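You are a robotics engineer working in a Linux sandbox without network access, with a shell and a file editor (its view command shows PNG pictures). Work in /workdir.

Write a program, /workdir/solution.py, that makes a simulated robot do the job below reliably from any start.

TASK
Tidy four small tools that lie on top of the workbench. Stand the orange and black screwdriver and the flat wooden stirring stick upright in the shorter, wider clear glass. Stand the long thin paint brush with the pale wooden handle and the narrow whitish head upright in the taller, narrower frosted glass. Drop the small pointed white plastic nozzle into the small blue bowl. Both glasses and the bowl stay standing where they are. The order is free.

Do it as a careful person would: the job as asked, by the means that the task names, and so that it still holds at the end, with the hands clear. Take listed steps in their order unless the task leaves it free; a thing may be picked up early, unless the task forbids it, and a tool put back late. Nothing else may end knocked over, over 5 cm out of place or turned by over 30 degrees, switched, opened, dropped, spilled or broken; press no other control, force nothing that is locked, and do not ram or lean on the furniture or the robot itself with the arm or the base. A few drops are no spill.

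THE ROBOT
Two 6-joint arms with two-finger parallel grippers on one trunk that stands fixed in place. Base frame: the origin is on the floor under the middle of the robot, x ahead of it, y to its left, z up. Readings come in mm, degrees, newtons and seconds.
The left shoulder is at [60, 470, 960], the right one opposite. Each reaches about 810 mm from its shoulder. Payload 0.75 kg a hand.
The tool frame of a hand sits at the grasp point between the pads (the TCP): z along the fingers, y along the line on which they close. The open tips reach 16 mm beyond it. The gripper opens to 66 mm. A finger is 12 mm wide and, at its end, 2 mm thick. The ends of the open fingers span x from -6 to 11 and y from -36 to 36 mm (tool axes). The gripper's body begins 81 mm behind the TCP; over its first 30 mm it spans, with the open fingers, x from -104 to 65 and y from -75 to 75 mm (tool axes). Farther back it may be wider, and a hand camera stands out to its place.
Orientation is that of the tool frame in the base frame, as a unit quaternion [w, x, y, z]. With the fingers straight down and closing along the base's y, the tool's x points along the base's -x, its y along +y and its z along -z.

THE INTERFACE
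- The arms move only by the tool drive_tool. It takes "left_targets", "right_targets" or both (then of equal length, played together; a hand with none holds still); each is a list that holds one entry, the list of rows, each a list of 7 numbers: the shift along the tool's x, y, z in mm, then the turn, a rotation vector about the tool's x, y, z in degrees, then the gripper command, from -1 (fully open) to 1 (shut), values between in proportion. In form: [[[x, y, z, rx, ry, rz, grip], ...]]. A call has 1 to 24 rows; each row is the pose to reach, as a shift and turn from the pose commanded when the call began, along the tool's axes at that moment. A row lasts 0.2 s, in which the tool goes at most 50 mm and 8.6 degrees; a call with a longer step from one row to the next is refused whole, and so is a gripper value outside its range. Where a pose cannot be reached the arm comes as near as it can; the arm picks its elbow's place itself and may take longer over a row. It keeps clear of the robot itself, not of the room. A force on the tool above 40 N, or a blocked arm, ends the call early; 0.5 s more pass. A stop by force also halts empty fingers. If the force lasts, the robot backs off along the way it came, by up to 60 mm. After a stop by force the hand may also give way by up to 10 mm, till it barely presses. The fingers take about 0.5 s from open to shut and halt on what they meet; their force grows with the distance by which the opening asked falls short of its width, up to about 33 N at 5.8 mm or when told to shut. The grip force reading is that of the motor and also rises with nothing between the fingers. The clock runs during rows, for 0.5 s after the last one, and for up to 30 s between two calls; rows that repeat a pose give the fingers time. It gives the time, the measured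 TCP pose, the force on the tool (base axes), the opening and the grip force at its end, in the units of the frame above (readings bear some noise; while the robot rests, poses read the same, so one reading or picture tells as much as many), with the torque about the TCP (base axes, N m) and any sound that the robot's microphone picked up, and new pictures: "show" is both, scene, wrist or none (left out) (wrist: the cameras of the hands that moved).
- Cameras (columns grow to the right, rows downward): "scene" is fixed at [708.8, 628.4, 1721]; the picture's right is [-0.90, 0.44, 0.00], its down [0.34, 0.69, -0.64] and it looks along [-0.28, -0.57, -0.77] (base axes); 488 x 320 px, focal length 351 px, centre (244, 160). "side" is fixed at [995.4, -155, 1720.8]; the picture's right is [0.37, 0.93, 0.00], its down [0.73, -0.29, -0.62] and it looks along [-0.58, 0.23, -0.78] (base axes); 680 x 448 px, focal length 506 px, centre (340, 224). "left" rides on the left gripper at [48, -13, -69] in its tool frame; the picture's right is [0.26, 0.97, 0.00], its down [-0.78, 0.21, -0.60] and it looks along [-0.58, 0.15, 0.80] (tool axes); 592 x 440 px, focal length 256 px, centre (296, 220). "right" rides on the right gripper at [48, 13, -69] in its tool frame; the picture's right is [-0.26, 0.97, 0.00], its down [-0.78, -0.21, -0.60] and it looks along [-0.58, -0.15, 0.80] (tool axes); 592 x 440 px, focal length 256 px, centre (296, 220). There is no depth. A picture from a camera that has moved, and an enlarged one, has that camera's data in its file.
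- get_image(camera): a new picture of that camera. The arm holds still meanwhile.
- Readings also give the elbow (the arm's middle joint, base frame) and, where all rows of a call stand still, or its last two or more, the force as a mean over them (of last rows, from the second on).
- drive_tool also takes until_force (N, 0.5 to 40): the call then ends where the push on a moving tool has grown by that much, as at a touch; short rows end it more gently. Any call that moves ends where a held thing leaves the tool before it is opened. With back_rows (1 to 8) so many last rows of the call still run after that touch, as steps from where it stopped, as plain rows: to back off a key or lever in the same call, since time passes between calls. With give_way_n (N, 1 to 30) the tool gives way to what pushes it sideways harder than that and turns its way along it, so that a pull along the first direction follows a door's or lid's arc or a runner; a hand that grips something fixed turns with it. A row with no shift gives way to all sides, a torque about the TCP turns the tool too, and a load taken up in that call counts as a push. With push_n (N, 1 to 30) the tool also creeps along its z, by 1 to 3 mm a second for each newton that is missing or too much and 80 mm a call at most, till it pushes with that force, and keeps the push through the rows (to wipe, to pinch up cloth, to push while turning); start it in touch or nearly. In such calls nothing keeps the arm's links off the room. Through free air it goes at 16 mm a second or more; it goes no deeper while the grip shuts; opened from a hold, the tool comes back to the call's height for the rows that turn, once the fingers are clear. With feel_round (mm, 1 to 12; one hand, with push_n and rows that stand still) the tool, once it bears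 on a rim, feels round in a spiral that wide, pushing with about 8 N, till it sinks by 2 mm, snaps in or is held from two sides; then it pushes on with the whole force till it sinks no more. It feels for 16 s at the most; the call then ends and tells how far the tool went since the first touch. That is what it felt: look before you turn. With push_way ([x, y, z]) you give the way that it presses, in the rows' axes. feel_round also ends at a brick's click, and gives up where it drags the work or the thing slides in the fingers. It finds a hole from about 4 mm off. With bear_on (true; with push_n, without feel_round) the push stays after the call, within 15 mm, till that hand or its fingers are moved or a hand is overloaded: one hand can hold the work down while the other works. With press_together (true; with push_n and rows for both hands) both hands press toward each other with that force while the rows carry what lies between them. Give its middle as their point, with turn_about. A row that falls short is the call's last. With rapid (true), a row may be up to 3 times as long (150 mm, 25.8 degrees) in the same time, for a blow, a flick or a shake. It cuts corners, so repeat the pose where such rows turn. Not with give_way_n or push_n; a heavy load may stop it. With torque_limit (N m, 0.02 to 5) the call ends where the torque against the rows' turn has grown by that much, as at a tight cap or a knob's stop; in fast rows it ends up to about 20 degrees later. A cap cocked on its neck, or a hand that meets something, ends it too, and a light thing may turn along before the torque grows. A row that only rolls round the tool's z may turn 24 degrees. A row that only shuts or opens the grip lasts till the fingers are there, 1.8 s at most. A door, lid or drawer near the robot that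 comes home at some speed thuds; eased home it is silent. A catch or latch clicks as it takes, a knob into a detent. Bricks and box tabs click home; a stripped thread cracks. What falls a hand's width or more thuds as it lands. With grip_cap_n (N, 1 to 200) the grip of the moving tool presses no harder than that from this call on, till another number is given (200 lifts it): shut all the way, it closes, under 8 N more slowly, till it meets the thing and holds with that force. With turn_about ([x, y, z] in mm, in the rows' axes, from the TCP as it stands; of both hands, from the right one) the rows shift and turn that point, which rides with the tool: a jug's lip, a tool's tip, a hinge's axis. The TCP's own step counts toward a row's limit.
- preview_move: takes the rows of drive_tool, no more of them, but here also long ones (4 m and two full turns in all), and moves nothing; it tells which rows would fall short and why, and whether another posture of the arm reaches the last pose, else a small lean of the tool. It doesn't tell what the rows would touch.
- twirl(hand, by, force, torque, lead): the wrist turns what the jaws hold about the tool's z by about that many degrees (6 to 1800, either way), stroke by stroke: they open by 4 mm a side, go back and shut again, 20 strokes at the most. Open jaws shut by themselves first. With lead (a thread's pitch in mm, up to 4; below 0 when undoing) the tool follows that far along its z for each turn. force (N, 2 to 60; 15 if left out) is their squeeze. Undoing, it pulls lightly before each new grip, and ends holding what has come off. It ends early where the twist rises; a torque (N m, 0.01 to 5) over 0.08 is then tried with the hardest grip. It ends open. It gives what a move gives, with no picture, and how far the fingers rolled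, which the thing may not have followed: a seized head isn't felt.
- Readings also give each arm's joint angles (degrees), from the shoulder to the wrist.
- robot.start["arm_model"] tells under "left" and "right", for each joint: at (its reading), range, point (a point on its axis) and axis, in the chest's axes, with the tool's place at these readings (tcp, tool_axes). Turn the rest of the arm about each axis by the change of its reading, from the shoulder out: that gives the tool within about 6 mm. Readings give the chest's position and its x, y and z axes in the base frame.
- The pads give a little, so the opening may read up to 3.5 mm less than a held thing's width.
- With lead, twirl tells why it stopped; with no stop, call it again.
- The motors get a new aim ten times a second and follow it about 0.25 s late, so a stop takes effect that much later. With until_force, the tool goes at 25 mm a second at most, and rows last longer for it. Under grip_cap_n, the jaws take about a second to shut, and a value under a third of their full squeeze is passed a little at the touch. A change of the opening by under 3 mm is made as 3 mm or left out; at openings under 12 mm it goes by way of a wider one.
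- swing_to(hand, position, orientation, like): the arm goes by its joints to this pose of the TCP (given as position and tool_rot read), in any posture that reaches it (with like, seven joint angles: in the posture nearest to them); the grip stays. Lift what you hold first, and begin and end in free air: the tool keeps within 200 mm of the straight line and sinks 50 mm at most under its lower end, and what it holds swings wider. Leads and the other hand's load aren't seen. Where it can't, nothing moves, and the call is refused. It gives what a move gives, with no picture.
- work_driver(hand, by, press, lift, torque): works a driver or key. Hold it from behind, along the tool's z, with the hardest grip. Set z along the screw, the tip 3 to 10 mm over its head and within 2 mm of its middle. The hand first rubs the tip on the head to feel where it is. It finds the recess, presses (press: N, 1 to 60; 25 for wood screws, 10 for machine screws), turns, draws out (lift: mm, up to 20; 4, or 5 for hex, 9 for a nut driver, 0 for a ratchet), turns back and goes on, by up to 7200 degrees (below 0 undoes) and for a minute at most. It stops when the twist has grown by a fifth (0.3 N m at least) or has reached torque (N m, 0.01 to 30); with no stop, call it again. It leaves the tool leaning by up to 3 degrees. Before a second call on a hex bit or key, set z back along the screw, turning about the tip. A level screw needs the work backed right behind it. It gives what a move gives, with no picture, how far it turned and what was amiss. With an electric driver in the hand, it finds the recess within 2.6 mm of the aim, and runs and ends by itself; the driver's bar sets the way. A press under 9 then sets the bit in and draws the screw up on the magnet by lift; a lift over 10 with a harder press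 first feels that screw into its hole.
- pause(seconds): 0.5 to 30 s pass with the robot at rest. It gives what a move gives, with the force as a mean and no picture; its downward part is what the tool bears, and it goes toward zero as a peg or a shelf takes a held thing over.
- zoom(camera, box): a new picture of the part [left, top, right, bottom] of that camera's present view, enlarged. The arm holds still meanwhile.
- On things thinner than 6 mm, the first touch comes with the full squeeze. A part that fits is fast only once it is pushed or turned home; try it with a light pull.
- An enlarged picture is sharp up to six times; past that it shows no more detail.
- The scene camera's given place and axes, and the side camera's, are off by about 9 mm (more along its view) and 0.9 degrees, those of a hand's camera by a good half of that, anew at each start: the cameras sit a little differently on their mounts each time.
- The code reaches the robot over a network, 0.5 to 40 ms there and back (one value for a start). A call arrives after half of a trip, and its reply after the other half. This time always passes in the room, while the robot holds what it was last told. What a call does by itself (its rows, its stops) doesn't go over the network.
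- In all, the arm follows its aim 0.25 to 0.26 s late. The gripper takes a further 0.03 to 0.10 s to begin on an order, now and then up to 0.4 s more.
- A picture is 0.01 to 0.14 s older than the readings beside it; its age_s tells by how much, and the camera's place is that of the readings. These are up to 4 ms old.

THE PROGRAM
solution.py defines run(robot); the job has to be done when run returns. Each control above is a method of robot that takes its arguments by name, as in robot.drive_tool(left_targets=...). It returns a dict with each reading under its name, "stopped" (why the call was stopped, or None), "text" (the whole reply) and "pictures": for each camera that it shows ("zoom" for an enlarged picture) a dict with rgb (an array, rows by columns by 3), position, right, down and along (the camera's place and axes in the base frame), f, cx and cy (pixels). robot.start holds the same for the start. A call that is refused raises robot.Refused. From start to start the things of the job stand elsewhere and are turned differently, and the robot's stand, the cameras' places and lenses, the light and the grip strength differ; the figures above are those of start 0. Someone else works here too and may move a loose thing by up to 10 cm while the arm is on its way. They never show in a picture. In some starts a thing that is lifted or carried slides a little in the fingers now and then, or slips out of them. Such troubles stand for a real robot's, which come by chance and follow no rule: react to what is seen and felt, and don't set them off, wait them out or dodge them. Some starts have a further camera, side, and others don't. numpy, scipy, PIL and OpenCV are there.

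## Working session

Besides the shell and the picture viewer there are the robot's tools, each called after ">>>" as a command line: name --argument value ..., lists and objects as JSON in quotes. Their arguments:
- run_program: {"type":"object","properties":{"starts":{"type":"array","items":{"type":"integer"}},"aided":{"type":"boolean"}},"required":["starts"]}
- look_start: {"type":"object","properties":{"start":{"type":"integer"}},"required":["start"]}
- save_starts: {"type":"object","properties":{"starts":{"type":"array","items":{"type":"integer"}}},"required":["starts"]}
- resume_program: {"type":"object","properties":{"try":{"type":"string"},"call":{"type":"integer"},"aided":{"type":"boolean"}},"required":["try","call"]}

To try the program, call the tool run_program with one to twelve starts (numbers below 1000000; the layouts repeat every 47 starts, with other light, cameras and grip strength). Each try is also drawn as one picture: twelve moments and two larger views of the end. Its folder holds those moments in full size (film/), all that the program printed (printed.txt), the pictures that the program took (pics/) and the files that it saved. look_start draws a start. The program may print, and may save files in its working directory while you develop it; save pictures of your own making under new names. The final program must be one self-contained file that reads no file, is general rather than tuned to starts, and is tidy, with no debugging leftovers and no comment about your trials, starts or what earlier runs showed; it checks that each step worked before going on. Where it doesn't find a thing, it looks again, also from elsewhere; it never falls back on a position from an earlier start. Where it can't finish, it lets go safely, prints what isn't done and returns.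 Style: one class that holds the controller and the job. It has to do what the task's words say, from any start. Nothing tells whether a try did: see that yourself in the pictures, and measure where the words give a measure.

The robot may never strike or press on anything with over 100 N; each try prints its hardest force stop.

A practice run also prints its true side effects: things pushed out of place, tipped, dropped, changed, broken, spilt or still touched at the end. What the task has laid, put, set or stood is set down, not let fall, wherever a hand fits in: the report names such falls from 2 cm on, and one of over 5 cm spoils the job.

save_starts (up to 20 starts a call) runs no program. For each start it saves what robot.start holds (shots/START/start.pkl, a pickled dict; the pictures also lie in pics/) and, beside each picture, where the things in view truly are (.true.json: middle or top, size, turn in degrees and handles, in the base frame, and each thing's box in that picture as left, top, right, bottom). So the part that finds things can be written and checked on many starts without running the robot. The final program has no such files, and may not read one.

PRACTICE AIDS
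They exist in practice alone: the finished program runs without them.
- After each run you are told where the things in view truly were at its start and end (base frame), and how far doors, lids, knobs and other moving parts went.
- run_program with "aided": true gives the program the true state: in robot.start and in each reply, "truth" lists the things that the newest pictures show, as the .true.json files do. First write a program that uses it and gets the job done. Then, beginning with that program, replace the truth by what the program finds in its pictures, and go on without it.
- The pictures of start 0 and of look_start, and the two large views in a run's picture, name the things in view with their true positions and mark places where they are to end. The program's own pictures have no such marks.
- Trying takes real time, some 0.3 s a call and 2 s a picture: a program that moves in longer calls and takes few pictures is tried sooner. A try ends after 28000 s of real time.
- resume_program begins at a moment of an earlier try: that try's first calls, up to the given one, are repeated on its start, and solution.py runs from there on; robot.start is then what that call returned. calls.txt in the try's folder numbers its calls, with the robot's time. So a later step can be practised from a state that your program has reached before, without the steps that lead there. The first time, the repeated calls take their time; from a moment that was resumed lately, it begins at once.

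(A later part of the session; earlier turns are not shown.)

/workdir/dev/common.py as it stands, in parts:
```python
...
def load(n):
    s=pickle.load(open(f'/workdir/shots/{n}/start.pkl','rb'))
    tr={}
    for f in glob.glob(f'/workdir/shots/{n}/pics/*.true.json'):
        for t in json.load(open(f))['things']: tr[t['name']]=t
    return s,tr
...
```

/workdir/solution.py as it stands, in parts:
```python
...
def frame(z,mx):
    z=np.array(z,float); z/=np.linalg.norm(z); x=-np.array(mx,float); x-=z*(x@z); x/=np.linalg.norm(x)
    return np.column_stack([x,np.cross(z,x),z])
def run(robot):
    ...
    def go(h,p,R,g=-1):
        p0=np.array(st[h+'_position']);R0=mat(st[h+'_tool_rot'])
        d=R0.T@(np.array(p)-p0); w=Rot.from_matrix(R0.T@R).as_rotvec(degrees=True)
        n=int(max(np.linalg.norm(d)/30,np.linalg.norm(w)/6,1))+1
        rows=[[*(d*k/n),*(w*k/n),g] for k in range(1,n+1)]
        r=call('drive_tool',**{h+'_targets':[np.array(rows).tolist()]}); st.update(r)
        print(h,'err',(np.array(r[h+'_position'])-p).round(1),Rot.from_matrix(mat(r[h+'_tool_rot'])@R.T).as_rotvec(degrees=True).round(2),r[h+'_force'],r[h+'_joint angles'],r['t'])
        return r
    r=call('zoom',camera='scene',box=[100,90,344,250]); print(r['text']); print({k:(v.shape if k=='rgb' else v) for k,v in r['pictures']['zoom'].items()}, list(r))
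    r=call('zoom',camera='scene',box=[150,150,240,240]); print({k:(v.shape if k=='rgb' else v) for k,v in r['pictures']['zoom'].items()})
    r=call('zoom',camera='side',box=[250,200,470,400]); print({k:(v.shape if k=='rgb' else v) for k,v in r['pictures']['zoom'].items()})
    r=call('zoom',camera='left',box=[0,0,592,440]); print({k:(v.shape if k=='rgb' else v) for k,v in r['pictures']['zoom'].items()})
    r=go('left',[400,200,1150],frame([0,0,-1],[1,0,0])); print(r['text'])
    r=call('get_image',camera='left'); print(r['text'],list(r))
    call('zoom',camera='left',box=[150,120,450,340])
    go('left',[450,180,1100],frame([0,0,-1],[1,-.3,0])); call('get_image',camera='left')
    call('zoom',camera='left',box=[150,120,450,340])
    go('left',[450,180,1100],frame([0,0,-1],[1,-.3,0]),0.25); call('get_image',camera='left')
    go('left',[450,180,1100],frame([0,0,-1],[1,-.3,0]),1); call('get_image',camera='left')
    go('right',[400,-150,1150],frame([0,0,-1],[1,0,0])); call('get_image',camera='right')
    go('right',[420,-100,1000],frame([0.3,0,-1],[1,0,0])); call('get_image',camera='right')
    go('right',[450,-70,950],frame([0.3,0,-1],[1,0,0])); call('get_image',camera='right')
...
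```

View /workdir/dev/a.png

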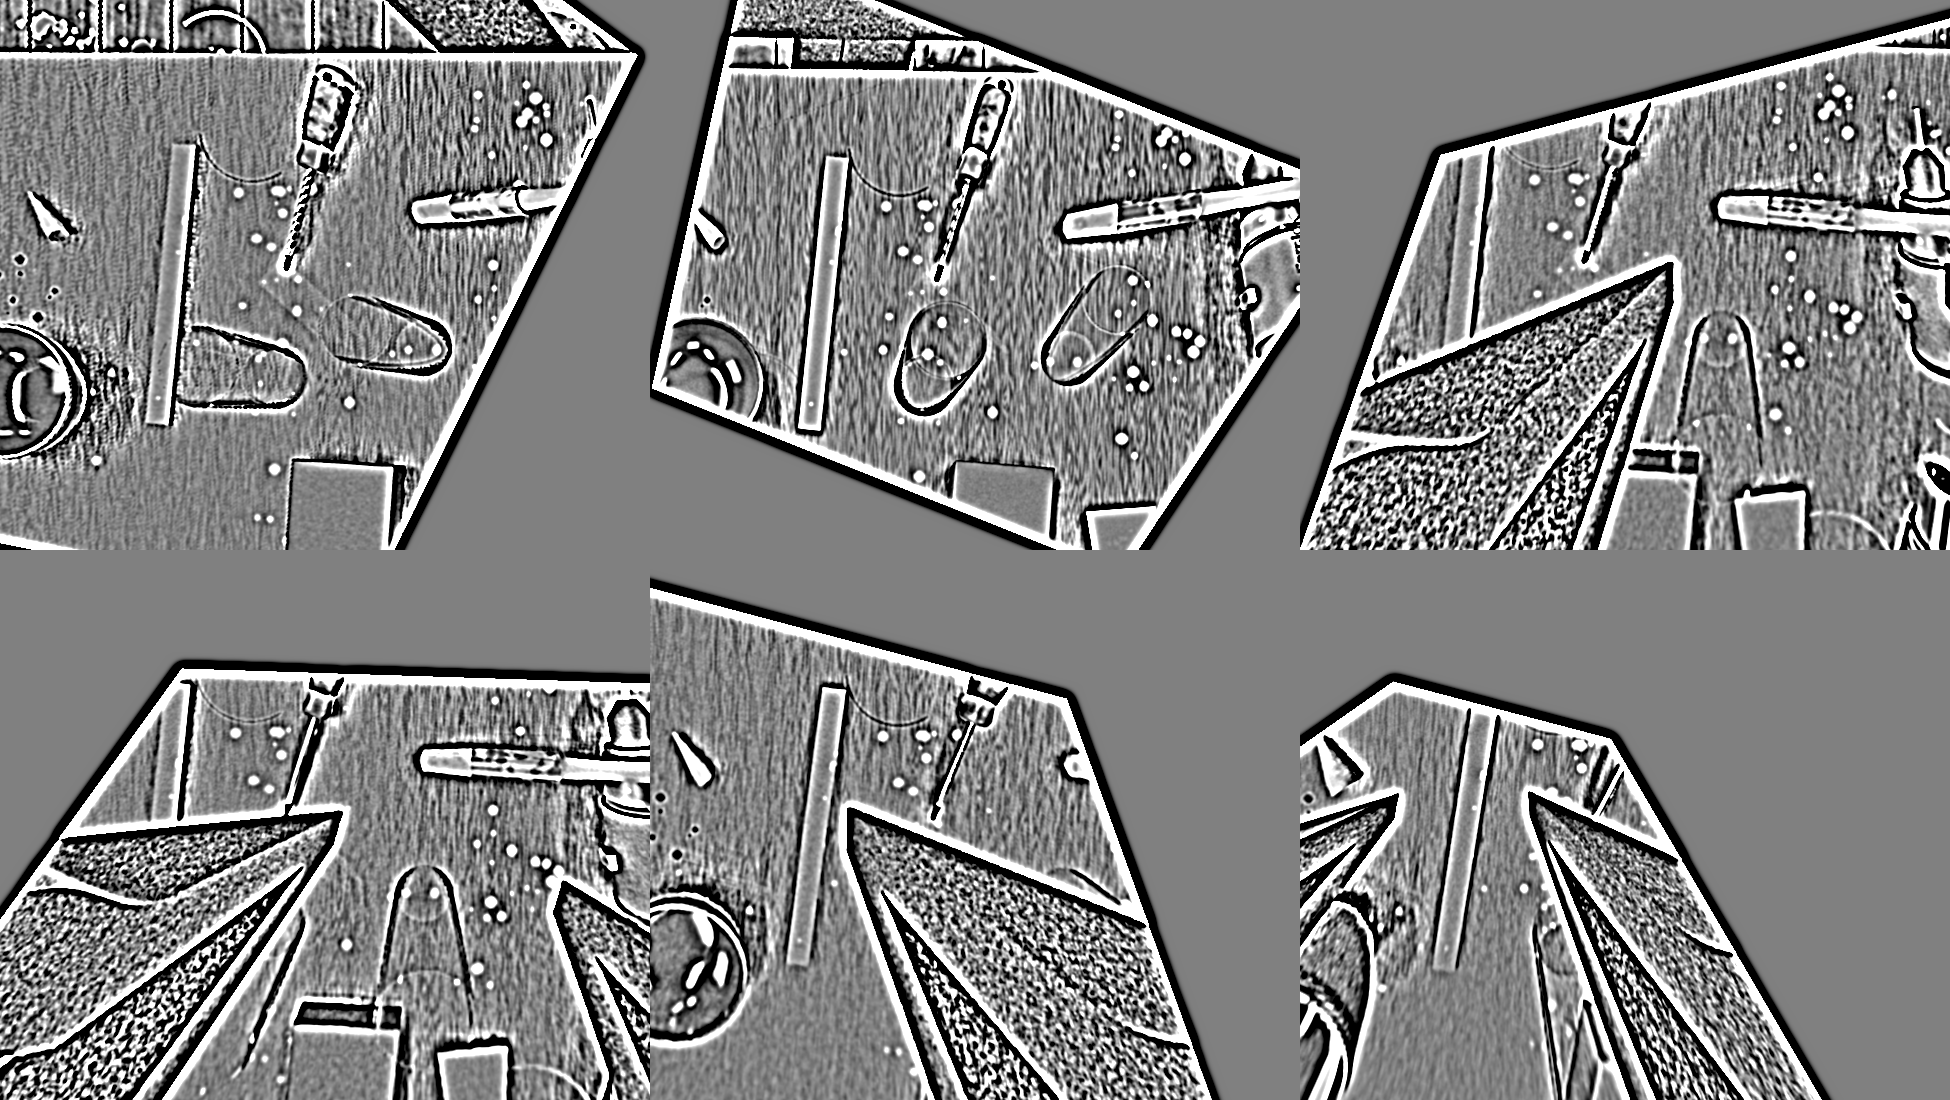

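```bash
cd /workdir/dev; cat > kin0.py <<'E'
import numpy as np, pickle
from scipy.spatial.transform import Rotation as Rot
log=pickle.load(open('../runs/003_start0/log.pkl','rb'))
def fk(q,sgn):
    q1,q2,_,q4,q5,q6,q7=q
    S=np.array([60,-470*sgn,960.])
    H=Rot.from_euler('z',sgn*q1,degrees=True)
    e1=np.degrees(np.arctan2(300,60))-q2; e2=90-q2-q4
    E=S+H.apply(np.hypot(300,60)*np.array([np.cos(np.radians(e1)),0,np.sin(np.radians(e1))]))
    F=H*Rot.from_euler('y',-e2,degrees=True)
    W=E+F.apply([300,0,0])
    R=(F*Rot.from_euler('XYX',[sgn*q5,q6,sgn*q7],degrees=True)).as_matrix()@np.array([[0,0,1],[0,1,0],[-1,0,0]])
    return W+199.8*R[:,2],R
for n,k,r in log:
    if 'left_position' in r:
        for h,s in(('left',-1),('right',1)):
            p,R=fk(r[h+'_joint angles'],s); q=r[h+'_tool_rot']
            print(h,(p-r[h+'_position']).round(1),Rot.from_matrix(R@Rot.from_quat([*q[1:],q[0]]).as_matrix().T).as_rotvec(degrees=True).round(2))
print(log[5][2]['truth'])
E
python3 kin0.py | cut -c1-600
```

```text
left [-0.1 -0.3 -0.1] [-0.06  0.08 -0.1 ]
right [ 0.1  0.3 -0.1] [-0.   -0.06 -0.03]
left [ 0.5 -0.5 -0.1] [-0.12 -0.01 -0.1 ]
right [ 0.3  0.5 -0.6] [-0.   -0.06 -0.03]
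left [ 0.1  0.  -0.4] [ 0.1   0.05 -0.04]
right [ 0.3  0.4 -0.3] [-0.03 -0.11 -0.03]
left [-0.   0.  -0.4] [0.09 0.13 0.02]
right [ 0.1  0.1 -0.4] [-0.12 -0.06 -0.03]
left [ 0.1  0.3 -0.2] [0.01 0.12 0.06]
right [ 0.   0.1 -0.5] [-0.12 -0.06 -0.03]
left [-0.2 -0.4 -0.2] [-0.01  0.01 -0.04]
right [-0.2  0.1 -0.1] [-0.02  0.13  0.03]
left [ 0.5 -0.6 -0.7] [ 0.01  0.05 -0.17]
right [ 0.5  0.  -0.7] [0.02 0.12 0.04]
left [ 0.5 -0.5 -0.6] [ 0.01  0.05 -0.17]
right [ 0.4 -0.1 -0.8] [-0.15  0.05  0.02]
[{'name': 'sash brush', 'centre': [459.0, 310.0, 922.0], 'size': [26.0, 26.0, 285.0], 'yaw': -178.0, 'tilt': 75, 'foot_top_z': [871.0, 973.0]}, {'name': 'frosted glass', 'centre': [596.0, 179.0, 938.0], 'size': [63.0, 61.0, 115.0], 'yaw': -77.0, 'tilt': 0, 'foot_top_z': [880.0, 995.0]}, {'name': 'cross screwdriver', 'centre': [423.0, 73.0, 895.0], 'size': [204.0, 34.0, 31.0], 'yaw': -17.0, 'tilt': 0, 'foot_top_z': [880.0, 911.0], 'handles': [[369.0, 89.0, 895.0]]}, {'name': 'drinking glass', 'centre': [626.0, 32.0, 929.0], 'size': [72.0, 70.0, 98.0], 'yaw': 174.0, 'tilt': 0, 'foot_top_z': [880
```

```bash
cd /workdir/dev; mkdir -p src; cat > src/10_geometry.py <<'E'
import cv2
import numpy as np
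from types import SimpleNamespace as Record
from scipy.optimize import least_squares
from scipy.spatial.transform import Rotation

UP = np.array([0.0, 0.0, 1.0])
HANDS = ("left", "right")
JOINTS = [0, 1, 3, 4, 5, 6]  # the third of the seven listed joints does not move
POINTING_AHEAD = np.array([[0.0, 0.0, 1.0], [0.0, 1.0, 0.0], [-1.0, 0.0, 0.0]])


# ---------------------------------------------------------------- poses and arms

def norm(v):
    return np.linalg.norm(v, axis=-1)


def unit(v):
    v = np.asarray(v, float)
    return v / (norm(v)[..., None] + 1e-12)


def heading(degrees):
    """Level unit vectors at these angles from the base's x."""
    a = np.radians(degrees)
    return np.stack([np.cos(a), np.sin(a), np.zeros_like(a)], -1)


def turn(vector):
    """Rotation matrix of a rotation vector in degrees."""
    return Rotation.from_rotvec(vector, degrees=True).as_matrix()


def turn_of(matrix):
    return Rotation.from_matrix(matrix).as_rotvec(degrees=True)


def pose(rotation, position):
    """4 x 4 poses; both arguments may carry leading dimensions."""
    rotation, position = np.asarray(rotation, float), np.asarray(position, float)
    result = np.zeros(np.broadcast_shapes(rotation.shape[:-2], position.shape[:-1]) + (4, 4))
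    result[..., :3, :3], result[..., :3, 3], result[..., 3, 3] = rotation, position, 1
    return result


def shifted(frame, shift):
    return pose(frame[..., :3, :3], frame[..., :3, 3] + shift)


def placed(frame, points):
    """Points (n, 3) given in a frame, or in each of many, in the base frame."""
    return points @ np.swapaxes(frame[..., :3, :3], -1, -2) + frame[..., None, :3, 3]


def axes(z, x):
    """Rotation whose z axis is z and whose x axis is as near to x as can be."""
    z, x = np.broadcast_arrays(unit(z), x)
    y = unit(np.cross(z, x))
    return np.stack([np.cross(y, z), y, z], -1)


def gap(a, b):
    """Distance and angle between two poses."""
    return norm(b[:3, 3] - a[:3, 3]), norm(turn_of(a[:3, :3].T @ b[:3, :3]))


def between(a, b, fractions):
    """Poses on the straight way from a to b."""
    fractions = np.asarray(fractions, float)[:, None]
    rotation = a[:3, :3] @ turn(fractions * turn_of(a[:3, :3].T @ b[:3, :3]))
    return pose(rotation, a[:3, 3] + fractions * (b[:3, 3] - a[:3, 3]))


def arm_from_model(model, chest):
    point, at = np.array(model["point"]) + chest, np.array(model["at"])
    upper = point[3] - point[1]
    return Record(shoulder=point[1], upper=norm(upper), fore=norm(point[5] - point[3]),
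                  hand=norm(np.array(model["tcp"]) + chest - point[5]),
                  rise=np.degrees(np.arcsin(unit(upper)[2])) + at[1],
                  sign=np.sign(model["axis"][0][2]), range=np.array(model["range"])[JOINTS])


def forearm_axes(arm, q):
    angles = np.stack([arm.sign * q[..., 0], q[..., 1] + q[..., 2] - 90], -1)
    matrix = Rotation.from_euler("ZY", angles.reshape(-1, 2), degrees=True).as_matrix()
    return matrix.reshape(q.shape[:-1] + (3, 3))


def forward(arm, q):
    """Tool pose, elbow and wrist at the joint angles q (..., 6)."""
    rise = np.radians(arm.rise - q[..., 1:2])
    elbow = arm.shoulder + arm.upper * (heading(arm.sign * q[..., 0]) * np.cos(rise) + UP * np.sin(rise))
    forearm = forearm_axes(arm, q)
    wrist = elbow + arm.fore * forearm[..., 0]
    angles = (q[..., 3:] * [arm.sign, 1, arm.sign]).reshape(-1, 3)
    bend = Rotation.from_euler("XYX", angles, degrees=True).as_matrix().reshape(forearm.shape)
    rotation = forearm @ bend @ POINTING_AHEAD
    return pose(rotation, wrist + arm.hand * rotation[..., 2]), elbow, wrist


def inverse(arm, tool, flipped):
    """Elbow-up joint angles for tool poses; NaN where the arm is too short."""
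    wrist = tool[..., :3, 3] - arm.hand * tool[..., :3, 2] - arm.shoulder
    reach = norm(wrist)
    with np.errstate(invalid="ignore"):
        above = np.degrees(np.arccos((reach ** 2 + arm.upper ** 2 - arm.fore ** 2) / (2 * reach * arm.upper)))
        below = np.degrees(np.arccos((reach ** 2 + arm.fore ** 2 - arm.upper ** 2) / (2 * reach * arm.fore)))
    slope = np.degrees(np.arcsin(wrist[..., 2] / reach))
    q = np.zeros(reach.shape + (6,))
    q[..., 0] = arm.sign * np.degrees(np.arctan2(wrist[..., 1], wrist[..., 0]))
    q[..., 1] = arm.rise - slope - above
    q[..., 2] = 90 - q[..., 1] - slope + below
    m = np.swapaxes(forearm_axes(arm, np.nan_to_num(q)), -1, -2) @ tool[..., :3, :3] @ POINTING_AHEAD.T
    s = np.where(flipped, -1.0, 1.0)
    q[..., 3] = arm.sign * np.degrees(np.arctan2(s * m[..., 1, 0], -s * m[..., 2, 0]))
    q[..., 4] = s * np.degrees(np.arccos(np.clip(m[..., 0, 0], -1, 1)))
    q[..., 5] = arm.sign * np.degrees(np.arctan2(s * m[..., 0, 1], s * m[..., 0, 2]))
    return q


def joint_room(arm, q):
    """Degrees left to the nearest joint limit, a straight elbow or a straight wrist."""
    to_limit = np.minimum(q - arm.range[:, 0], arm.range[:, 1] - q).min(-1)
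    to_straight = np.minimum(q[..., 2] - (90 - arm.rise) - 10, np.abs(q[..., 4]) - 10)
    return np.nan_to_num(np.minimum(to_limit, to_straight), nan=-90)
E
cat > probe2.py <<'E'
import pickle, time
class Probe:
    def __init__(s,robot):
        s.robot=robot; s.state=dict(robot.start); s.log=[('start',{},robot.start)]
        chest=np.array(s.state['chest position'])
        s.arm={h:arm_from_model(s.state['arm_model'][h],chest) for h in HANDS}
        s.cmd={h:s.read(h) for h in HANDS}; s.grip={h:-1 for h in HANDS}
    def call(s,name,**k):
        r=getattr(s.robot,name)(**k); s.log.append((name,k,r)); s.state.update(r); return r
    def read(s,h):
        w,x,y,z=s.state[h+'_tool_rot']; return pose(Rotation.from_quat([x,y,z,w]).as_matrix(),s.state[h+'_position'])
    def q(s,h): return np.array(s.state[h+'_joint angles'])[JOINTS]
    def drive(s,h,poses,**k):
        for i in range(0,len(poses),24):
            rel=np.linalg.inv(s.cmd[h])@poses[i:i+24]
            rows=np.column_stack([rel[:,:3,3],turn_of(rel[:,:3,:3]),np.full(len(rel),s.grip[h])])
            r=s.call('drive_tool',**{h+'_targets':[rows.tolist()]},**k)
            if r['stopped']:
                print('STOP',r['text'][:600]); s.cmd[h]=s.read(h); return False
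            s.cmd[h]=poses[i:i+24][-1]
        return True
    def rep(s,h,tag=''):
        qc=inverse(s.arm[h],s.cmd[h],s.q(h)[4]<0)
        print(tag,h,'t',s.state['t'],'err',(s.read(h)-s.cmd[h])[:3,3].round(1),'dq',(s.q(h)-qc).round(2),'q',s.q(h).round(),'F',s.state[h+'_force'],round(norm(s.state[h+'_force'])))
    def goj(s,h,T,flip=False):
        a=s.arm[h]; q1=inverse(a,T,flip)
        if joint_room(a,q1)<0: print('no room',q1); return False
        q0=inverse(a,s.cmd[h],s.q(h)[4]<0)
        f=np.linspace(0,1,60); P=forward(a,q0+f[:,None]*(q1-q0))[0]
        g=np.array([gap(x,y) for x,y in zip(P,P[1:])]); n=int(np.max(g/[40,7])*59*1.5)+2
        f=np.arange(1,n+1)/n; f=f*f*(3-2*f)
        ok=s.drive(h,forward(a,q0+f[:,None]*(q1-q0))[0]); s.rep(h,f'goj{n}'); return ok
    def line(s,h,d,step=20,**k):
        T=shifted(s.cmd[h],d); n=int(norm(d)/step)+1
        s.drive(h,between(s.cmd[h],T,np.arange(1,n+1)/n),**k); s.rep(h,f'line{d}')
    def look(s,h,target,dist,tilt,az=0):
        a=s.arm[h]; out=unit((np.array(target)-a.shoulder)*[1,1,0]); out=turn(UP*az)@out
        t=np.radians(tilt); z=out*np.sin(t)-UP*np.cos(t); R=axes(z,-out)
        along=R@unit([-.45,0,.8]); cam=np.array(target)-dist*along
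        return s.goj(h,pose(R,cam-R@[48,0,-69]))
    def tiles(s,cam,mmpx=1.0):
        p=s.robot.start['pictures'][cam]; H,W=p['rgb'].shape[:2]
        X=np.array([[x,y,z] for x in(230,780) for y in(-300,520) for z in(880,980)])-p['position']
        d=X@p['along']; u=np.stack([X@p['right'],X@p['down']],-1)/d[:,None]*p['f']+[p['cx'],p['cy']]
        lo=np.maximum(np.floor(u.min(0)),0); hi=np.minimum(np.ceil(u.max(0)),[W,H])
        k=int(np.clip(round(d.mean()/p['f']/mmpx),1,6)); size=np.array([W,H])/k
        n=np.ceil((hi-lo)/size-.1).astype(int)
        for i in range(n[0]):
            for j in range(n[1]):
                c=np.round((lo+hi)/2+(np.array([i,j])-n/2)*size); c=np.clip(c,0,[W,H]-size)
                r=s.call('zoom',camera=cam,box=[*c,*(c+size)]); z=r['pictures']['zoom']; print(cam,k,c,z['f']/p['f'],z['cx'],z['cy'])
    def shot(s,h):
        s.call('get_image',camera=h)
def run(robot):
    s=Probe(robot)
    for c in('scene','side'):
        if c in robot.start['pictures']: s.tiles(c)
    s.look('right',[480,-150,880],400,5); s.shot('right')
    s.look('left',[480,300,880],400,0); s.shot('left')
    s.call('zoom',camera='left',box=[148,40,444,260])
    s.look('left',[500,50,880],400,10); s.shot('left')
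    s.call('zoom',camera='left',box=[148,40,444,260])
    s.look('left',[480,300,880],400,0); s.shot('left')
    s.look('right',[500,60,880],400,10); s.shot('right')
    s.call('zoom',camera='right',box=[148,40,444,260])
    s.look('right',[560,280,930],400,25); s.shot('right')
    s.call('zoom',camera='right',box=[148,40,444,260])
    s.look('right',[480,-150,880],400,5); s.shot('right')
    if robot.start['left_position'][0]<260:
        out=unit([560,-440,0]); t=np.radians(70)
        for az,sg in((0,1),(40,-1)):
            z=turn(UP*az)@out*np.sin(t)-UP*np.cos(t)
            for r in (560,700):
                s.goj('left',pose(axes(z,-UP*sg),s.arm['left'].shoulder+out*r*(1 if az==0 else .95)+[0,0,190])); s.shot('left')
            for d in([0,0,-30],[0,0,-3],[0,0,3],[0,0,3],[0,0,3],[0,0,3],out*3,out*3,out*3,out*10,out*10,out*-3,out*-3,out*-3,out*-3,[0,0,30]):
                s.line('left',np.round(d,1))
            s.shot('left')
    pickle.dump(s.log,open('log.pkl','wb'))
E
cat src/10_geometry.py probe2.py > ../solution.py
```

```text
(no output)
```

>>> run_program --starts '[0]'

```text
start 0: the program ran to its end; ended at 56 s after 70 calls; force stops 0; side effects: none; picture: runs/004_start0/film.png
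truly, at the start (base frame, mm): sash brush middle [459.0, 310.0, 922.0], turned -178.0 degrees; frosted glass middle [596.0, 179.0, 938.0], turned -77.0 degrees; cross screwdriver middle [423.0, 73.0, 895.0], turned -17.0 degrees; drinking glass middle [626.0, 32.0, 929.0], turned 174.0 degrees; stirring stick middle [533.0, -71.0, 882.0], turned 175.0 degrees; cartridge nozzle middle [464.0, -194.0, 887.0], turned -143.0 degrees; small bowl middle [643.0, -196.0, 902.0], turned 175.0 degrees; cordless driver bit middle [420.0, 362.0, 908.0], turned to -0.5 degrees (shut 0.0, open 360.0); cordless driver direction switch middle [546.0, 348.0, 907.0], slid to 0.0 (shut 0.0, open 14.0)
truly, at the end (base frame, mm): sash brush middle [459.0, 310.0, 922.0], turned -178.0 degrees; frosted glass middle [596.0, 179.0, 938.0], turned -77.0 degrees; cross screwdriver middle [423.0, 73.0, 895.0], turned -17.0 degrees; drinking glass middle [626.0, 32.0, 929.0], turned 174.0 degrees; stirring stick middle [533.0, -71.0, 882.0], turned 175.0 degrees; cartridge nozzle middle [464.0, -194.0, 887.0], turned -143.0 degrees; small bowl middle [643.0, -196.0, 902.0], turned 175.0 degrees; painted skirting piece middle [850.0, 100.0, 891.0], turned 176.0 degrees; cordless driver direction switch middle [546.0, 348.0, 907.0], slid to 0.0 (shut 0.0, open 14.0); cordless driver bit middle [420.0, 362.0, 908.0], turned to -0.5 degrees (shut 0.0, open 360.0); filler spreader middle [850.0, 240.0, 888.0], turned -175.0 degrees
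truly, parts that move: cordless driver bit turns from 0 (shut) to 360 (open) degrees: -0.5 at the start, -0.5 to -0.5 on the way, -0.5 at the end; cordless driver direction switch slides from 0 (shut) to 14 (open) mm: 0 at the start, 0 to 0 on the way, 0 at the end; cordless driver trigger slides from 0 (shut) to 8 (open) mm: -0 at the start, -0 to -0 on the way, -0 at the end; battery pack A latch turns from 0 (shut) to 60 (open) degrees: 0 at the start, 0 to 0 on the way, 0 at the end
.82  0.52 -0.42] q [  51.   42.   43.  -61.   59. -112.] F [18.3, -25.6, 6.5] 32
line[ 0  0 -3] left t 45.5 err [  2.1  -5.2 -24.4] dq [ 0.1   2.14 -0.3   0.58  0.33 -0.21] q [  51.   42.   44.  -61.   59. -111.] F [21.7, -28.7, 5.6] 36
line[0 0 3] left t 46.3 err [  2.  -5. -27.] dq [0.1  2.02 0.48 0.22 0.02 0.38] q [  51.   42.   44.  -61.   59. -111.] F [11.2, -14.7, -1.6] 19
line[0 0 3] left t 47.0 err [  2.   -5.4 -22.7] dq [ 0.1   1.79  0.19  0.36 -0.11 -0.02] q [  51.   42.   43.  -61.   59. -112.] F [-4.1, 6.7, -9.6] 12
line[0 0 3] left t 47.7 err [  1.8  -5.1 -25.3] dq [ 0.1   1.65  0.83  0.2  -0.25  0.39] q [  51.   42.   43.  -61.   59. -113.] F [-3.6, 5.4, -8.6] 11
line[0 0 3] left t 48.4 err [  1.5  -4.7 -20.5] dq [ 0.1   1.48  0.5   0.33 -0.19  0.21] q [  51.   42.   42.  -60.   59. -114.] F [-8.2, 9.0, -7.9] 15
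line[ 2.4 -1.9  0. ] left t 49.2 err [-0.9 -2.6 -7.6] dq [ 0.18  0.24  0.57  0.23 -0.19  0.18] q [  51.   41.   40.  -60.   60. -114.] F [-15.2, 18.2, -9.5] 26
line[ 2.4 -1.9  0. ] left t 49.9 err [-2.5 -0.6  0. ] dq [ 0.15 -0.68  1.1   0.2  -0.24  0.53] q [  51.   42.   38.  -59.   60. -115.] F [-19.8, 25.5, -9.8] 34
line[ 2.4 -1.9  0. ] left t 50.6 err [-2.5 -1.4 -0.3] dq [ 0.22 -0.6   1.04  0.22 -0.25  0.37] q [  51.   43.   36.  -59.   61. -116.] F [-20.9, 25.8, -10.1] 35
line[ 7.9 -6.2  0. ] left t 51.3 err [-1.7 -1.4 -1.3] dq [ 0.15 -0.44  0.99  0.19 -0.24  0.38] q [  51.   49.   24.  -56.   63. -122.] F [-18.5, 23.1, -7.7] 31
line[ 7.9 -6.2  0. ] left t 52.0 err [-6.2  3.2 -0.9] dq [  0.17    nan    nan  -2.43 -44.7   54.9 ] q [  51.   53.   17.  -55.   65. -125.] F [-11.7, 13.1, -2.7] 18
line[-2.4  1.9 -0. ] left t 53.0 err [ -1.4  -1.  -27.8] dq [  0.11    nan    nan  -3.16 -45.7   57.3 ] q [  51.   53.   22.  -56.   64. -123.] F [17.9, -23.6, 4.1] 30
line[-2.4  1.9 -0. ] left t 53.7 err [ -1.2   0.2 -27.1] dq [ 4.00e-02       nan       nan -4.20e+00 -4.70e+01  5.97e+01] q [  51.   50.   27.  -57.   63. -120.] F [22.2, -28.2, 6.3] 36
line[-2.4  1.9 -0. ] left t 54.4 err [ -0.8   0.6 -26.4] dq [-0.03 -1.99  7.93 -1.21 -1.71  3.74] q [  51.   48.   30.  -57.   62. -119.] F [23.4, -30.2, 7.2] 39
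line[-2.4  1.9 -0. ] left t 55.1 err [ -0.2   1.2 -26.3] dq [-0.09 -1.31  6.46 -0.95 -1.26  3.14] q [  51.   47.   33.  -58.   62. -117.] F [23.8, -29.0, 5.9] 38
line[ 0  0 30] left t 56.1 err [-5.   5.2 -3.1] dq [ 1.00e-02       nan       nan -1.06e+00 -4.22e+01  5.17e+01] q [  51.   51.   15.  -54.   68. -128.] F [-6.0, 10.8, -1.3] 12
```

```bash
cd /workdir; cat runs/004_start0/printed.txt | cut -c1-220 | head -48
```

```text
scene 3 [92. 32.] 2.9988616960728516 455.9 383.9
scene 3 [ 92. 139.] 2.9988616960728516 455.9 63.0
scene 3 [ 92.         213.33333333] 2.9988616960728516 455.9 -159.9
scene 3 [254.  32.] 2.9988616960728516 -30.0 383.9
scene 3 [254. 139.] 2.9988616960728516 -30.0 63.0
scene 3 [254.         213.33333333] 2.9988616960728516 -30.0 -159.9
side 2 [54. 50.] 2.000197511356903 572.0 348.0
side 2 [ 54. 224.] 2.000197511356903 572.0 0.0
side 2 [340.  50.] 2.000197511356903 0.0 348.0
side 2 [340. 224.] 2.000197511356903 0.0 0.0
goj10 right t 2.7 err [ 2.7  0.5 -4.1] dq [-0.39  0.93 -0.27  0.4   0.34 -0.1 ] q [ 37.  -1.  75.   0. 101.  -0.] F [12.6, 10.6, 10.5] 20
goj11 left t 5.5 err [ 3.2 -0.5 -4.7] dq [-0.54  0.8   0.03  0.6  -0.03 -0.1 ] q [ 22.  -7.  79.   1. 108.  -0.] F [14.4, -6.7, 12.1] 20
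goj9 left t 7.8 err [-1.8  4.4  2.1] dq [-0.47 -0.61  0.34  0.4   0.57 -0.3 ] q [43.  5. 70.  0. 95. -0.] F [-11.1, 12.2, -10.0] 19
goj9 left t 10.2 err [ 4.4 -2.  -4. ] dq [-0.24  1.   -0.27  0.5  -0.23 -0.4 ] q [ 22.  -6.  79.   0. 108.  -0.] F [13.5, -6.3, 9.9] 18
goj8 right t 12.3 err [-0.4 -2.7  1.8] dq [-0.29 -0.66  0.79  0.3  -0.23  0.  ] q [ 50.  26.  40.   0. 104.   0.] F [-15.1, -19.3, -14.8] 29
no room [ 5.63011175e+01             nan             nan -1.22128184e-14
  1.55000000e+02  6.26540437e-15]
goj8 right t 14.5 err [ 2.9  0.3 -5.5] dq [-0.49  0.63  0.33  0.4  -0.26 -0.3 ] q [ 37.  -1.  76.   0. 101.  -0.] F [12.8, 9.7, 10.8] 19
goj17 left t 18.5 err [-0.7  3.2  6.6] dq [-0.26 -0.62 -0.31  0.9   0.93 -0.3 ] q [38.  2. 94.  1. 14. -0.] F [-0.1, -0.7, 6.5] 7
goj8 left t 20.6 err [ 0.2  1.6 -0.3] dq [-0.16 -0.05 -0.02  0.2   0.58  0.3 ] q [38. 33. 49.  0. 28.  0.] F [-23.8, 18.1, -10.7] 32
line[  0   0 -30] left t 21.6 err [ 2.3 -0.7 -1.9] dq [-0.06  0.75 -1.38  0.3   1.43  0.1 ] q [38. 34. 54.  0. 23.  0.] F [9.5, -8.5, 6.9] 14
line[ 0  0 -3] left t 22.3 err [ 2.  -0.6 -4.7] dq [-0.06  0.76 -1.08  0.4   1.12  0.1 ] q [38. 34. 55.  0. 22.  0.] F [10.9, -8.2, 7.3] 15
line[0 0 3] left t 23.0 err [ 2.  -0.6 -8.1] dq [-0.06  0.75 -0.38  0.4   0.63  0.1 ] q [38. 34. 55.  0. 22.  0.] F [-6.1, 3.6, -4.6] 8
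line[0 0 3] left t 23.7 err [  1.6  -0.3 -11.2] dq [-0.06  0.72  0.04  0.3   0.54  0.2 ] q [38. 34. 55.  0. 23.  0.] F [-15.5, 13.0, -8.1] 22
line[0 0 3] left t 24.4 err [  1.7  -0.  -12.3] dq [-0.06  0.69  0.27  0.3   0.44  0.2 ] q [38. 34. 55.  0. 23.  0.] F [-14.2, 11.9, -10.0] 21
line[0 0 3] left t 25.1 err [  1.3  -0.3 -12.9] dq [-0.06  0.64  0.42  0.5   0.34  0.  ] q [38. 34. 54.  0. 24.  0.] F [-14.7, 10.3, -9.2] 20
line[ 2.4 -1.9  0. ] left t 25.9 err [-0.6  1.4 -2.7] dq [-0.16 -0.22  0.49  0.4   0.42 -0.  ] q [38. 34. 53.  0. 24.  0.] F [-21.1, 15.8, -8.9] 28
line[ 2.4 -1.9  0. ] left t 26.6 err [-1.   1.7 -0.3] dq [-0.06 -0.4   0.42  0.41  0.48  0.09] q [38. 34. 51.  0. 25.  0.] F [-23.0, 17.9, -10.9] 31
line[ 2.4 -1.9  0. ] left t 27.3 err [-0.9  1.7 -0.8] dq [-0.06 -0.31  0.51  0.41  0.31  0.09] q [38. 35. 50.  0. 26.  0.] F [-22.7, 17.8, -9.8] 30
line[ 7.9 -6.2  0. ] left t 28.0 err [-0.9  1.7 -0.1] dq [-0.06 -0.36  0.35  0.31  0.51  0.19] q [38. 38. 44.  0. 28.  0.] F [-23.8, 20.6, -9.8] 33
line[ 7.9 -6.2  0. ] left t 28.8 err [-0.9  1.8 -0.7] dq [-0.06 -0.52  0.75  0.2   0.37  0.3 ] q [38. 42. 37.  0. 31.  0.] F [-26.9, 21.2, -12.0] 36
line[-2.4  1.9 -0. ] left t 29.7 err [  2.1  -0.7 -13.2] dq [-0.06  0.94 -0.17  0.2   0.73  0.2 ] q [38. 42. 39.  0. 31.  0.] F [19.1, -14.2, 8.9] 25
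line[-2.4  1.9 -0. ] left t 30.4 err [  4.8  -2.6 -24.3] dq [-0.06  2.12 -0.71  0.2   0.99  0.2 ] q [38. 42. 40.  0. 30.  0.] F [27.9, -21.9, 9.0] 37
line[-2.4  1.9 -0. ] left t 31.1 err [  5.1  -3.3 -28.1] dq [-0.06  2.44 -0.71  0.2   0.97  0.2 ] q [38. 42. 42.  0. 29.  0.] F [30.7, -23.9, 8.1] 40
line[-2.4  1.9 -0. ] left t 31.9 err [  5.2  -3.4 -28.6] dq [-0.05  2.49 -0.69  0.29  1.    0.11] q [38. 40. 44.  0. 28.  0.] F [29.5, -23.1, 7.8] 38
line[ 0  0 30] left t 32.9 err [ 0.3  1.  -5.8] dq [-0.15 -0.05  0.78  0.2   0.17  0.3 ] q [38. 40. 36.  0. 35.  0.] F [-22.0, 18.2, -11.8] 31
goj38 left t 41.5 err [  3.6  -4.7 -12.2] dq [-0.13  1.48 -0.22  0.35 -0.38  0.29] q [ 55.  11.  86. -69.  57. -96.] F [12.5, -16.4, 3.1] 21
goj8 left t 43.9 err [-2.5 -1.7  0.3] dq [ 0.2  -0.4   0.54  0.28 -0.04  0.17] q [  51.   41.   34.  -58.   62. -119.] F [-19.2, 24.6, -11.9] 33
line[  0   0 -30] left t 44.8 err [  1.6  -5.4 -20.8] dq [ 0.1   2.12 -0.92  0.82  0.52 -0.42] q [  51.   42.   43.  -61.   59. -112.] F [18.3, -25.6, 6.5] 32
line[ 0  0 -3] left t 45.5 err [  2.1  -5.2 -24.4] dq [ 0.1   2.14 -0.3   0.58  0.33 -0.21] q [  51.   42.   44.  -61.   59. -111.] F [21.7, -28.7, 5.6] 36
line[0 0 3] left t 46.3 err [  2.  -5. -27.] dq [0.1  2.02 0.48 0.22 0.02 0.38] q [  51.   42.   44.  -61.   59. -111.] F [11.2, -14.7, -1.6] 19
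line[0 0 3] left t 47.0 err [  2.   -5.4 -22.7] dq [ 0.1   1.79  0.19  0.36 -0.11 -0.02] q [  51.   42.   43.  -61.   59. -112.] F [-4.1, 6.7, -9.6] 12
line[0 0 3] left t 47.7 err [  1.8  -5.1 -25.3] dq [ 0.1   1.65  0.83  0.2  -0.25  0.39] q [  51.   42.   43.  -61.   59. -113.] F [-3.6, 5.4, -8.6] 11
line[0 0 3] left t 48.4 err [  1.5  -4.7 -20.5] dq [ 0.1   1.48  0.5   0.33 -0.19  0.21] q [  51.   42.   42.  -60.   59. -114.] F [-8.2, 9.0, -7.9] 15
line[ 2.4 -1.9  0. ] left t 49.2 err [-0.9 -2.6 -7.6] dq [ 0.18  0.24  0.57  0.23 -0.19  0.18] q [  51.   41.   40.  -60.   60. -114.] F [-15.2, 18.2, -9.5] 26
line[ 2.4 -1.9  0. ] left t 49.9 err [-2.5 -0.6  0. ] dq [ 0.15 -0.68  1.1   0.2  -0.24  0.53] q [  51.   42.   38.  -59.   60. -115.] F [-19.8, 25.5, -9.8] 34
line[ 2.4 -1.9  0. ] left t 50.6 err [-2.5 -1.4 -0.3] dq [ 0.22 -0.6   1.04  0.22 -0.25  0.37] q [  51.   43.   36.  -59.   61. -116.] F [-20.9, 25.8, -10.1] 35
line[ 7.9 -6.2  0. ] left t 51.3 err [-1.7 -1.4 -1.3] dq [ 0.15 -0.44  0.99  0.19 -0.24  0.38] q [  51.   49.   24.  -56.   63. -122.] F [-18.5, 23.1, -7.7] 31
```

View /workdir/runs/004_start0/film.png

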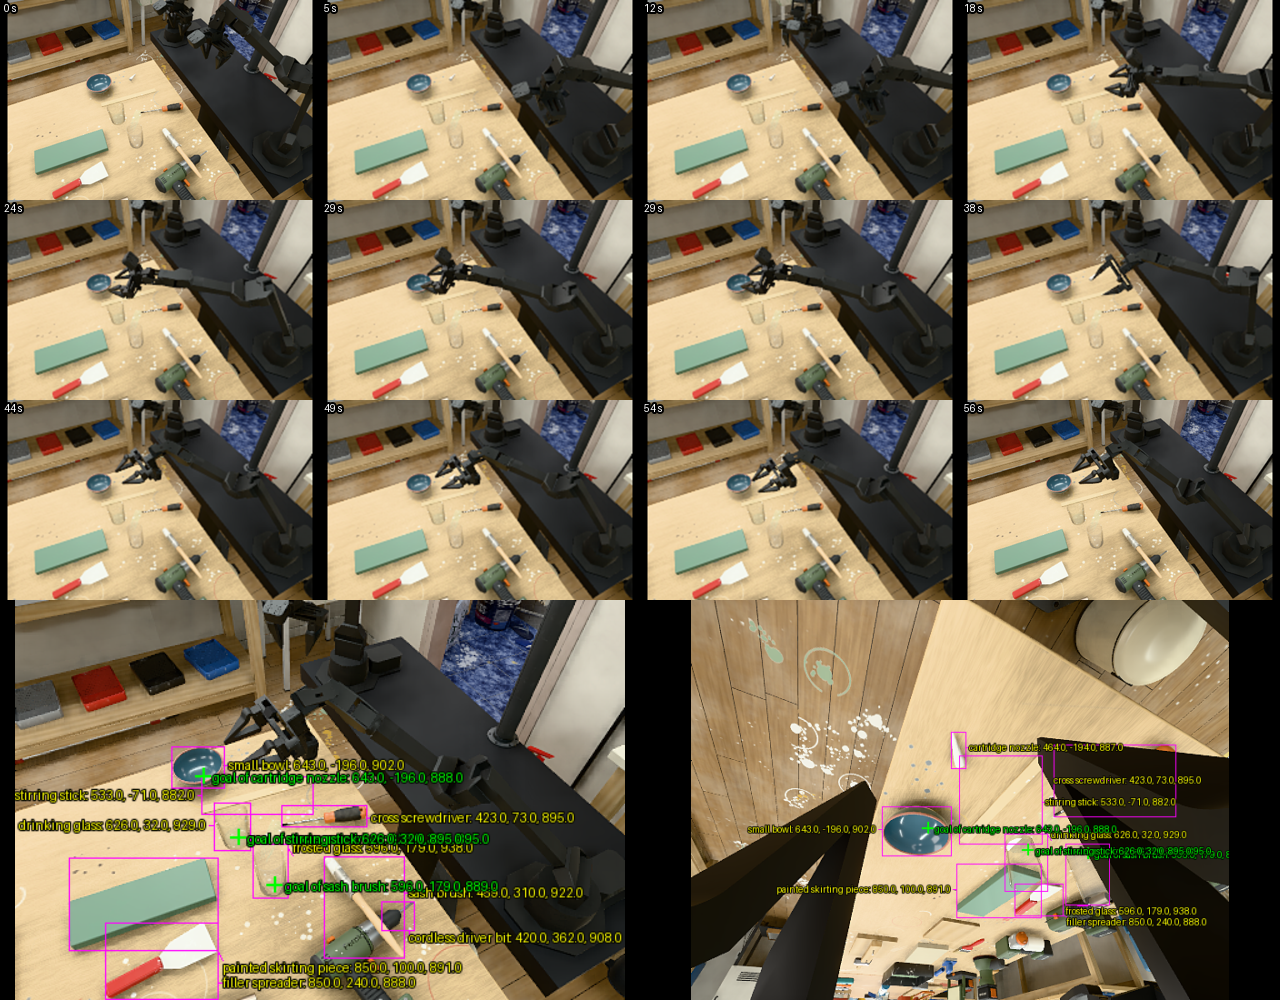

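```bash
cd /workdir/dev; python3 - <<'E'
s=open('probe2.py').read()
head=s[:s.index('def run(robot)')]
open('probebase.py','w').write(head)
open('probe3.py','w').write('''
def run(robot):
    s=Probe(robot); rng=np.random.default_rng(int(abs(robot.start['left_position'][0])*10)); data=[]
    s.rep=lambda *a:None
    def step(h,q0,q1,n):
        a=s.arm[h]; b=s.q(h); f=np.arange(1,n+1)/n
        s.drive(h,forward(a,q0+f[:,None]*(q1-q0))[0]); data.append((h,q0.copy(),q1.copy(),b,s.q(h),n,s.state[h+'_force']))
    s.look('right',[480,-350,880],400,5); s.look('left',[480,400,880],400,0)
    for h in HANDS:
        a=s.arm[h]
        for q in ([25,5,75,0,90,0],[25,25,50,30,70,40],[25,42,33,-50,50,-60]):
            q=np.array(q,float); s.goj(h,forward(a,q)[0])
            w=np.array([.6,1,-1,.6,.6,.6])
            for d in [3,0]+[-.5]*7+[-2,0]+[.5]*7:
                step(h,q,q+d*w,1); q=q+d*w
            base=q.copy()
            for k in range(8):
                q1=base+rng.uniform(-4,4,6); step(h,q,q1,rng.integers(4,8)); q=q1
        s.look(h,[480,-400*a.sign,880],400,0)
    pickle.dump(data,open('fric.pkl','wb'))
''')
E
cat src/10_geometry.py probebase.py probe3.py > ../solution.py
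```

```text
(no output)
```

>>> run_program --starts '[1,2]' --aided true

```text
start 1: the program crashed; ended at 163 s after 141 calls; force stops 0; side effects: none; picture: runs/005_start1/film.png
truly, at the start (base frame, mm): sash brush middle [410.0, 354.0, 923.0], turned -178.0 degrees; frosted glass middle [579.0, 246.0, 938.0], turned 22.0 degrees; cross screwdriver middle [363.0, 238.0, 895.0], turned -19.0 degrees; drinking glass middle [462.0, 104.0, 929.0], turned -79.0 degrees; stirring stick middle [432.0, -10.0, 882.0], turned 175.0 degrees; cartridge nozzle middle [543.0, -144.0, 887.0], turned -127.0 degrees; small bowl middle [662.0, -176.0, 902.0], turned 80.0 degrees; cordless driver bit middle [370.0, 412.0, 908.0], turned to -0.5 degrees (shut 0.0, open 360.0); cordless driver direction switch middle [496.0, 398.0, 907.0], slid to 0.0 (shut 0.0, open 14.0); cordless driver trigger middle [447.0, 476.0, 909.0], slid to -0.0 (shut 0.0, open 8.0); cordless driver middle [459.0, 485.0, 909.0], turned -170.0 degrees
truly, at the end (base frame, mm): sash brush middle [410.0, 354.0, 923.0], turned -178.0 degrees; frosted glass middle [579.0, 246.0, 938.0], turned 22.0 degrees; cross screwdriver middle [363.0, 238.0, 895.0], turned -19.0 degrees; drinking glass middle [462.0, 104.0, 929.0], turned -79.0 degrees; stirring stick middle [432.0, -10.0, 882.0], turned 175.0 degrees; cartridge nozzle middle [543.0, -144.0, 887.0], turned -127.0 degrees; small bowl middle [662.0, -176.0, 902.0], turned 80.0 degrees; cordless driver bit middle [370.0, 412.0, 908.0], turned to -0.5 degrees (shut 0.0, open 360.0); cordless driver trigger middle [447.0, 476.0, 909.0], slid to -0.0 (shut 0.0, open 8.0); cordless driver middle [459.0, 485.0, 909.0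], turned -170.0 degrees; cordless driver direction switch middle [496.0, 398.0, 907.0], slid to 0.0 (shut 0.0, open 14.0); battery pack A middle [457.0, 593.0, 911.0], turned -170.0 degrees; painted skirting piece middle [800.0, 150.0, 891.0], turned 176.0 degrees
truly, parts that move: cordless driver bit turns from 0 (shut) to 360 (open) degrees: -0.5 at the start, -0.5 to -0.5 on the way, -0.5 at the end; cordless driver direction switch slides from 0 (shut) to 14 (open) mm: 0 at the start, 0 to 0 on the way, 0 at the end; cordless driver trigger slides from 0 (shut) to 8 (open) mm: -0 at the start, -0 to -0 on the way, -0 at the end; heat gun switch slides from 0 (shut) to 14 (open) mm: 0 at the start, 0 to 0 on the way, 0 at the end
no room [ 25.  42.  33. -50.  50. -60.]
Traceback (most recent call last):
  File "solution.py", line 194, in run
    step(h,q,q+d*w,1); q=q+d*w
    ~~~~^^^^^^^^^^^^^
  File "solution.py", line 186, in step
    s.drive(h,forward(a,q0+f[:,None]*(q1-q0))[0]); data.append((h,q0.copy(),q1.copy(),b,s.q(h),n,s.state[h+'_force']))
    ~~~~~~~^^^^^^^^^^^^^^^^^^^^^^^^^^^^^^^^^^^^^^
  File "solution.py", line 143, in drive
    r=s.call('drive_tool',**{h+'_targets':[rows.tolist()]},**k)
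  File "solution.py", line 135, in call
    r=getattr(s.robot,name)(**k); s.log.append((name,k,r)); s.state.update(r); return r
Refused: row 1 steps farther than a row can; nothing moved

start 2: the program crashed; ended at 163 s after 141 calls; force stops 0; side effects: none; picture: runs/005_start2/film.png
truly, at the start (base frame, mm): sash brush middle [459.0, 360.0, 922.0], turned -178.0 degrees; frosted glass middle [604.0, 305.0, 938.0], turned 47.0 degrees; cross screwdriver middle [516.0, 255.0, 895.0], turned 87.0 degrees; drinking glass middle [622.0, 6.0, 929.0], turned 109.0 degrees; stirring stick middle [408.0, 41.0, 882.0], turned 103.0 degrees; cartridge nozzle middle [458.0, -178.0, 887.0], turned -41.0 degrees; small bowl middle [683.0, -134.0, 902.0], turned 105.0 degrees; cordless driver bit middle [420.0, 412.0, 908.0], turned to -0.5 degrees (shut 0.0, open 360.0)
truly, at the end (base frame, mm): sash brush middle [459.0, 360.0, 922.0], turned -178.0 degrees; frosted glass middle [604.0, 305.0, 938.0], turned 47.0 degrees; cross screwdriver middle [516.0, 255.0, 895.0], turned 87.0 degrees; drinking glass middle [622.0, 6.0, 929.0], turned 109.0 degrees; stirring stick middle [408.0, 41.0, 882.0], turned 103.0 degrees; cartridge nozzle middle [458.0, -178.0, 887.0], turned -41.0 degrees; small bowl middle [683.0, -134.0, 902.0], turned 105.0 degrees; cordless driver bit middle [420.0, 412.0, 908.0], turned to -0.5 degrees (shut 0.0, open 360.0); cordless driver trigger middle [497.0, 476.0, 909.0], slid to -0.0 (shut 0.0, open 8.0); cordless driver middle [509.0, 485.0, 909.0], turned -170.0 degrees; cordless driver direction switch middle [546.0, 398.0, 907.0], slid to 0.0 (shut 0.0, open 14.0); battery pack A middle [507.0, 593.0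, 911.0], turned -170.0 degrees; battery pack A latch middle [547.0, 603.0, 911.0], turned to 0.0 degrees (shut 0.0, open 60.0); painted skirting piece middle [850.0, 150.0, 891.0], turned 176.0 degrees
truly, parts that move: cordless driver bit turns from 0 (shut) to 360 (open) degrees: -0.5 at the start, -0.5 to -0.5 on the way, -0.5 at the end; cordless driver trigger slides from 0 (shut) to 8 (open) mm: -0 at the start, -0 to -0 on the way, -0 at the end; cordless driver direction switch slides from 0 (shut) to 14 (open) mm: 0 at the start, 0 to 0 on the way, 0 at the end; battery pack A latch turns from 0 (shut) to 60 (open) degrees: 0 at the start, 0 to 0 on the way, 0 at the end; heat gun switch slides from 0 (shut) to 14 (open) mm: 0 at the start, 0 to 0 on the way, 0 at the end
no room [ 25.  42.  33. -50.  50. -60.]
Traceback (most recent call last):
  File "solution.py", line 194, in run
    step(h,q,q+d*w,1); q=q+d*w
    ~~~~^^^^^^^^^^^^^
  File "solution.py", line 186, in step
    s.drive(h,forward(a,q0+f[:,None]*(q1-q0))[0]); data.append((h,q0.copy(),q1.copy(),b,s.q(h),n,s.state[h+'_force']))
    ~~~~~~~^^^^^^^^^^^^^^^^^^^^^^^^^^^^^^^^^^^^^^
  File "solution.py", line 143, in drive
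    r=s.call('drive_tool',**{h+'_targets':[rows.tolist()]},**k)
  File "solution.py", line 135, in call
    r=getattr(s.robot,name)(**k); s.log.append((name,k,r)); s.state.update(r); return r
Refused: row 1 steps farther than a row can; nothing moved
```

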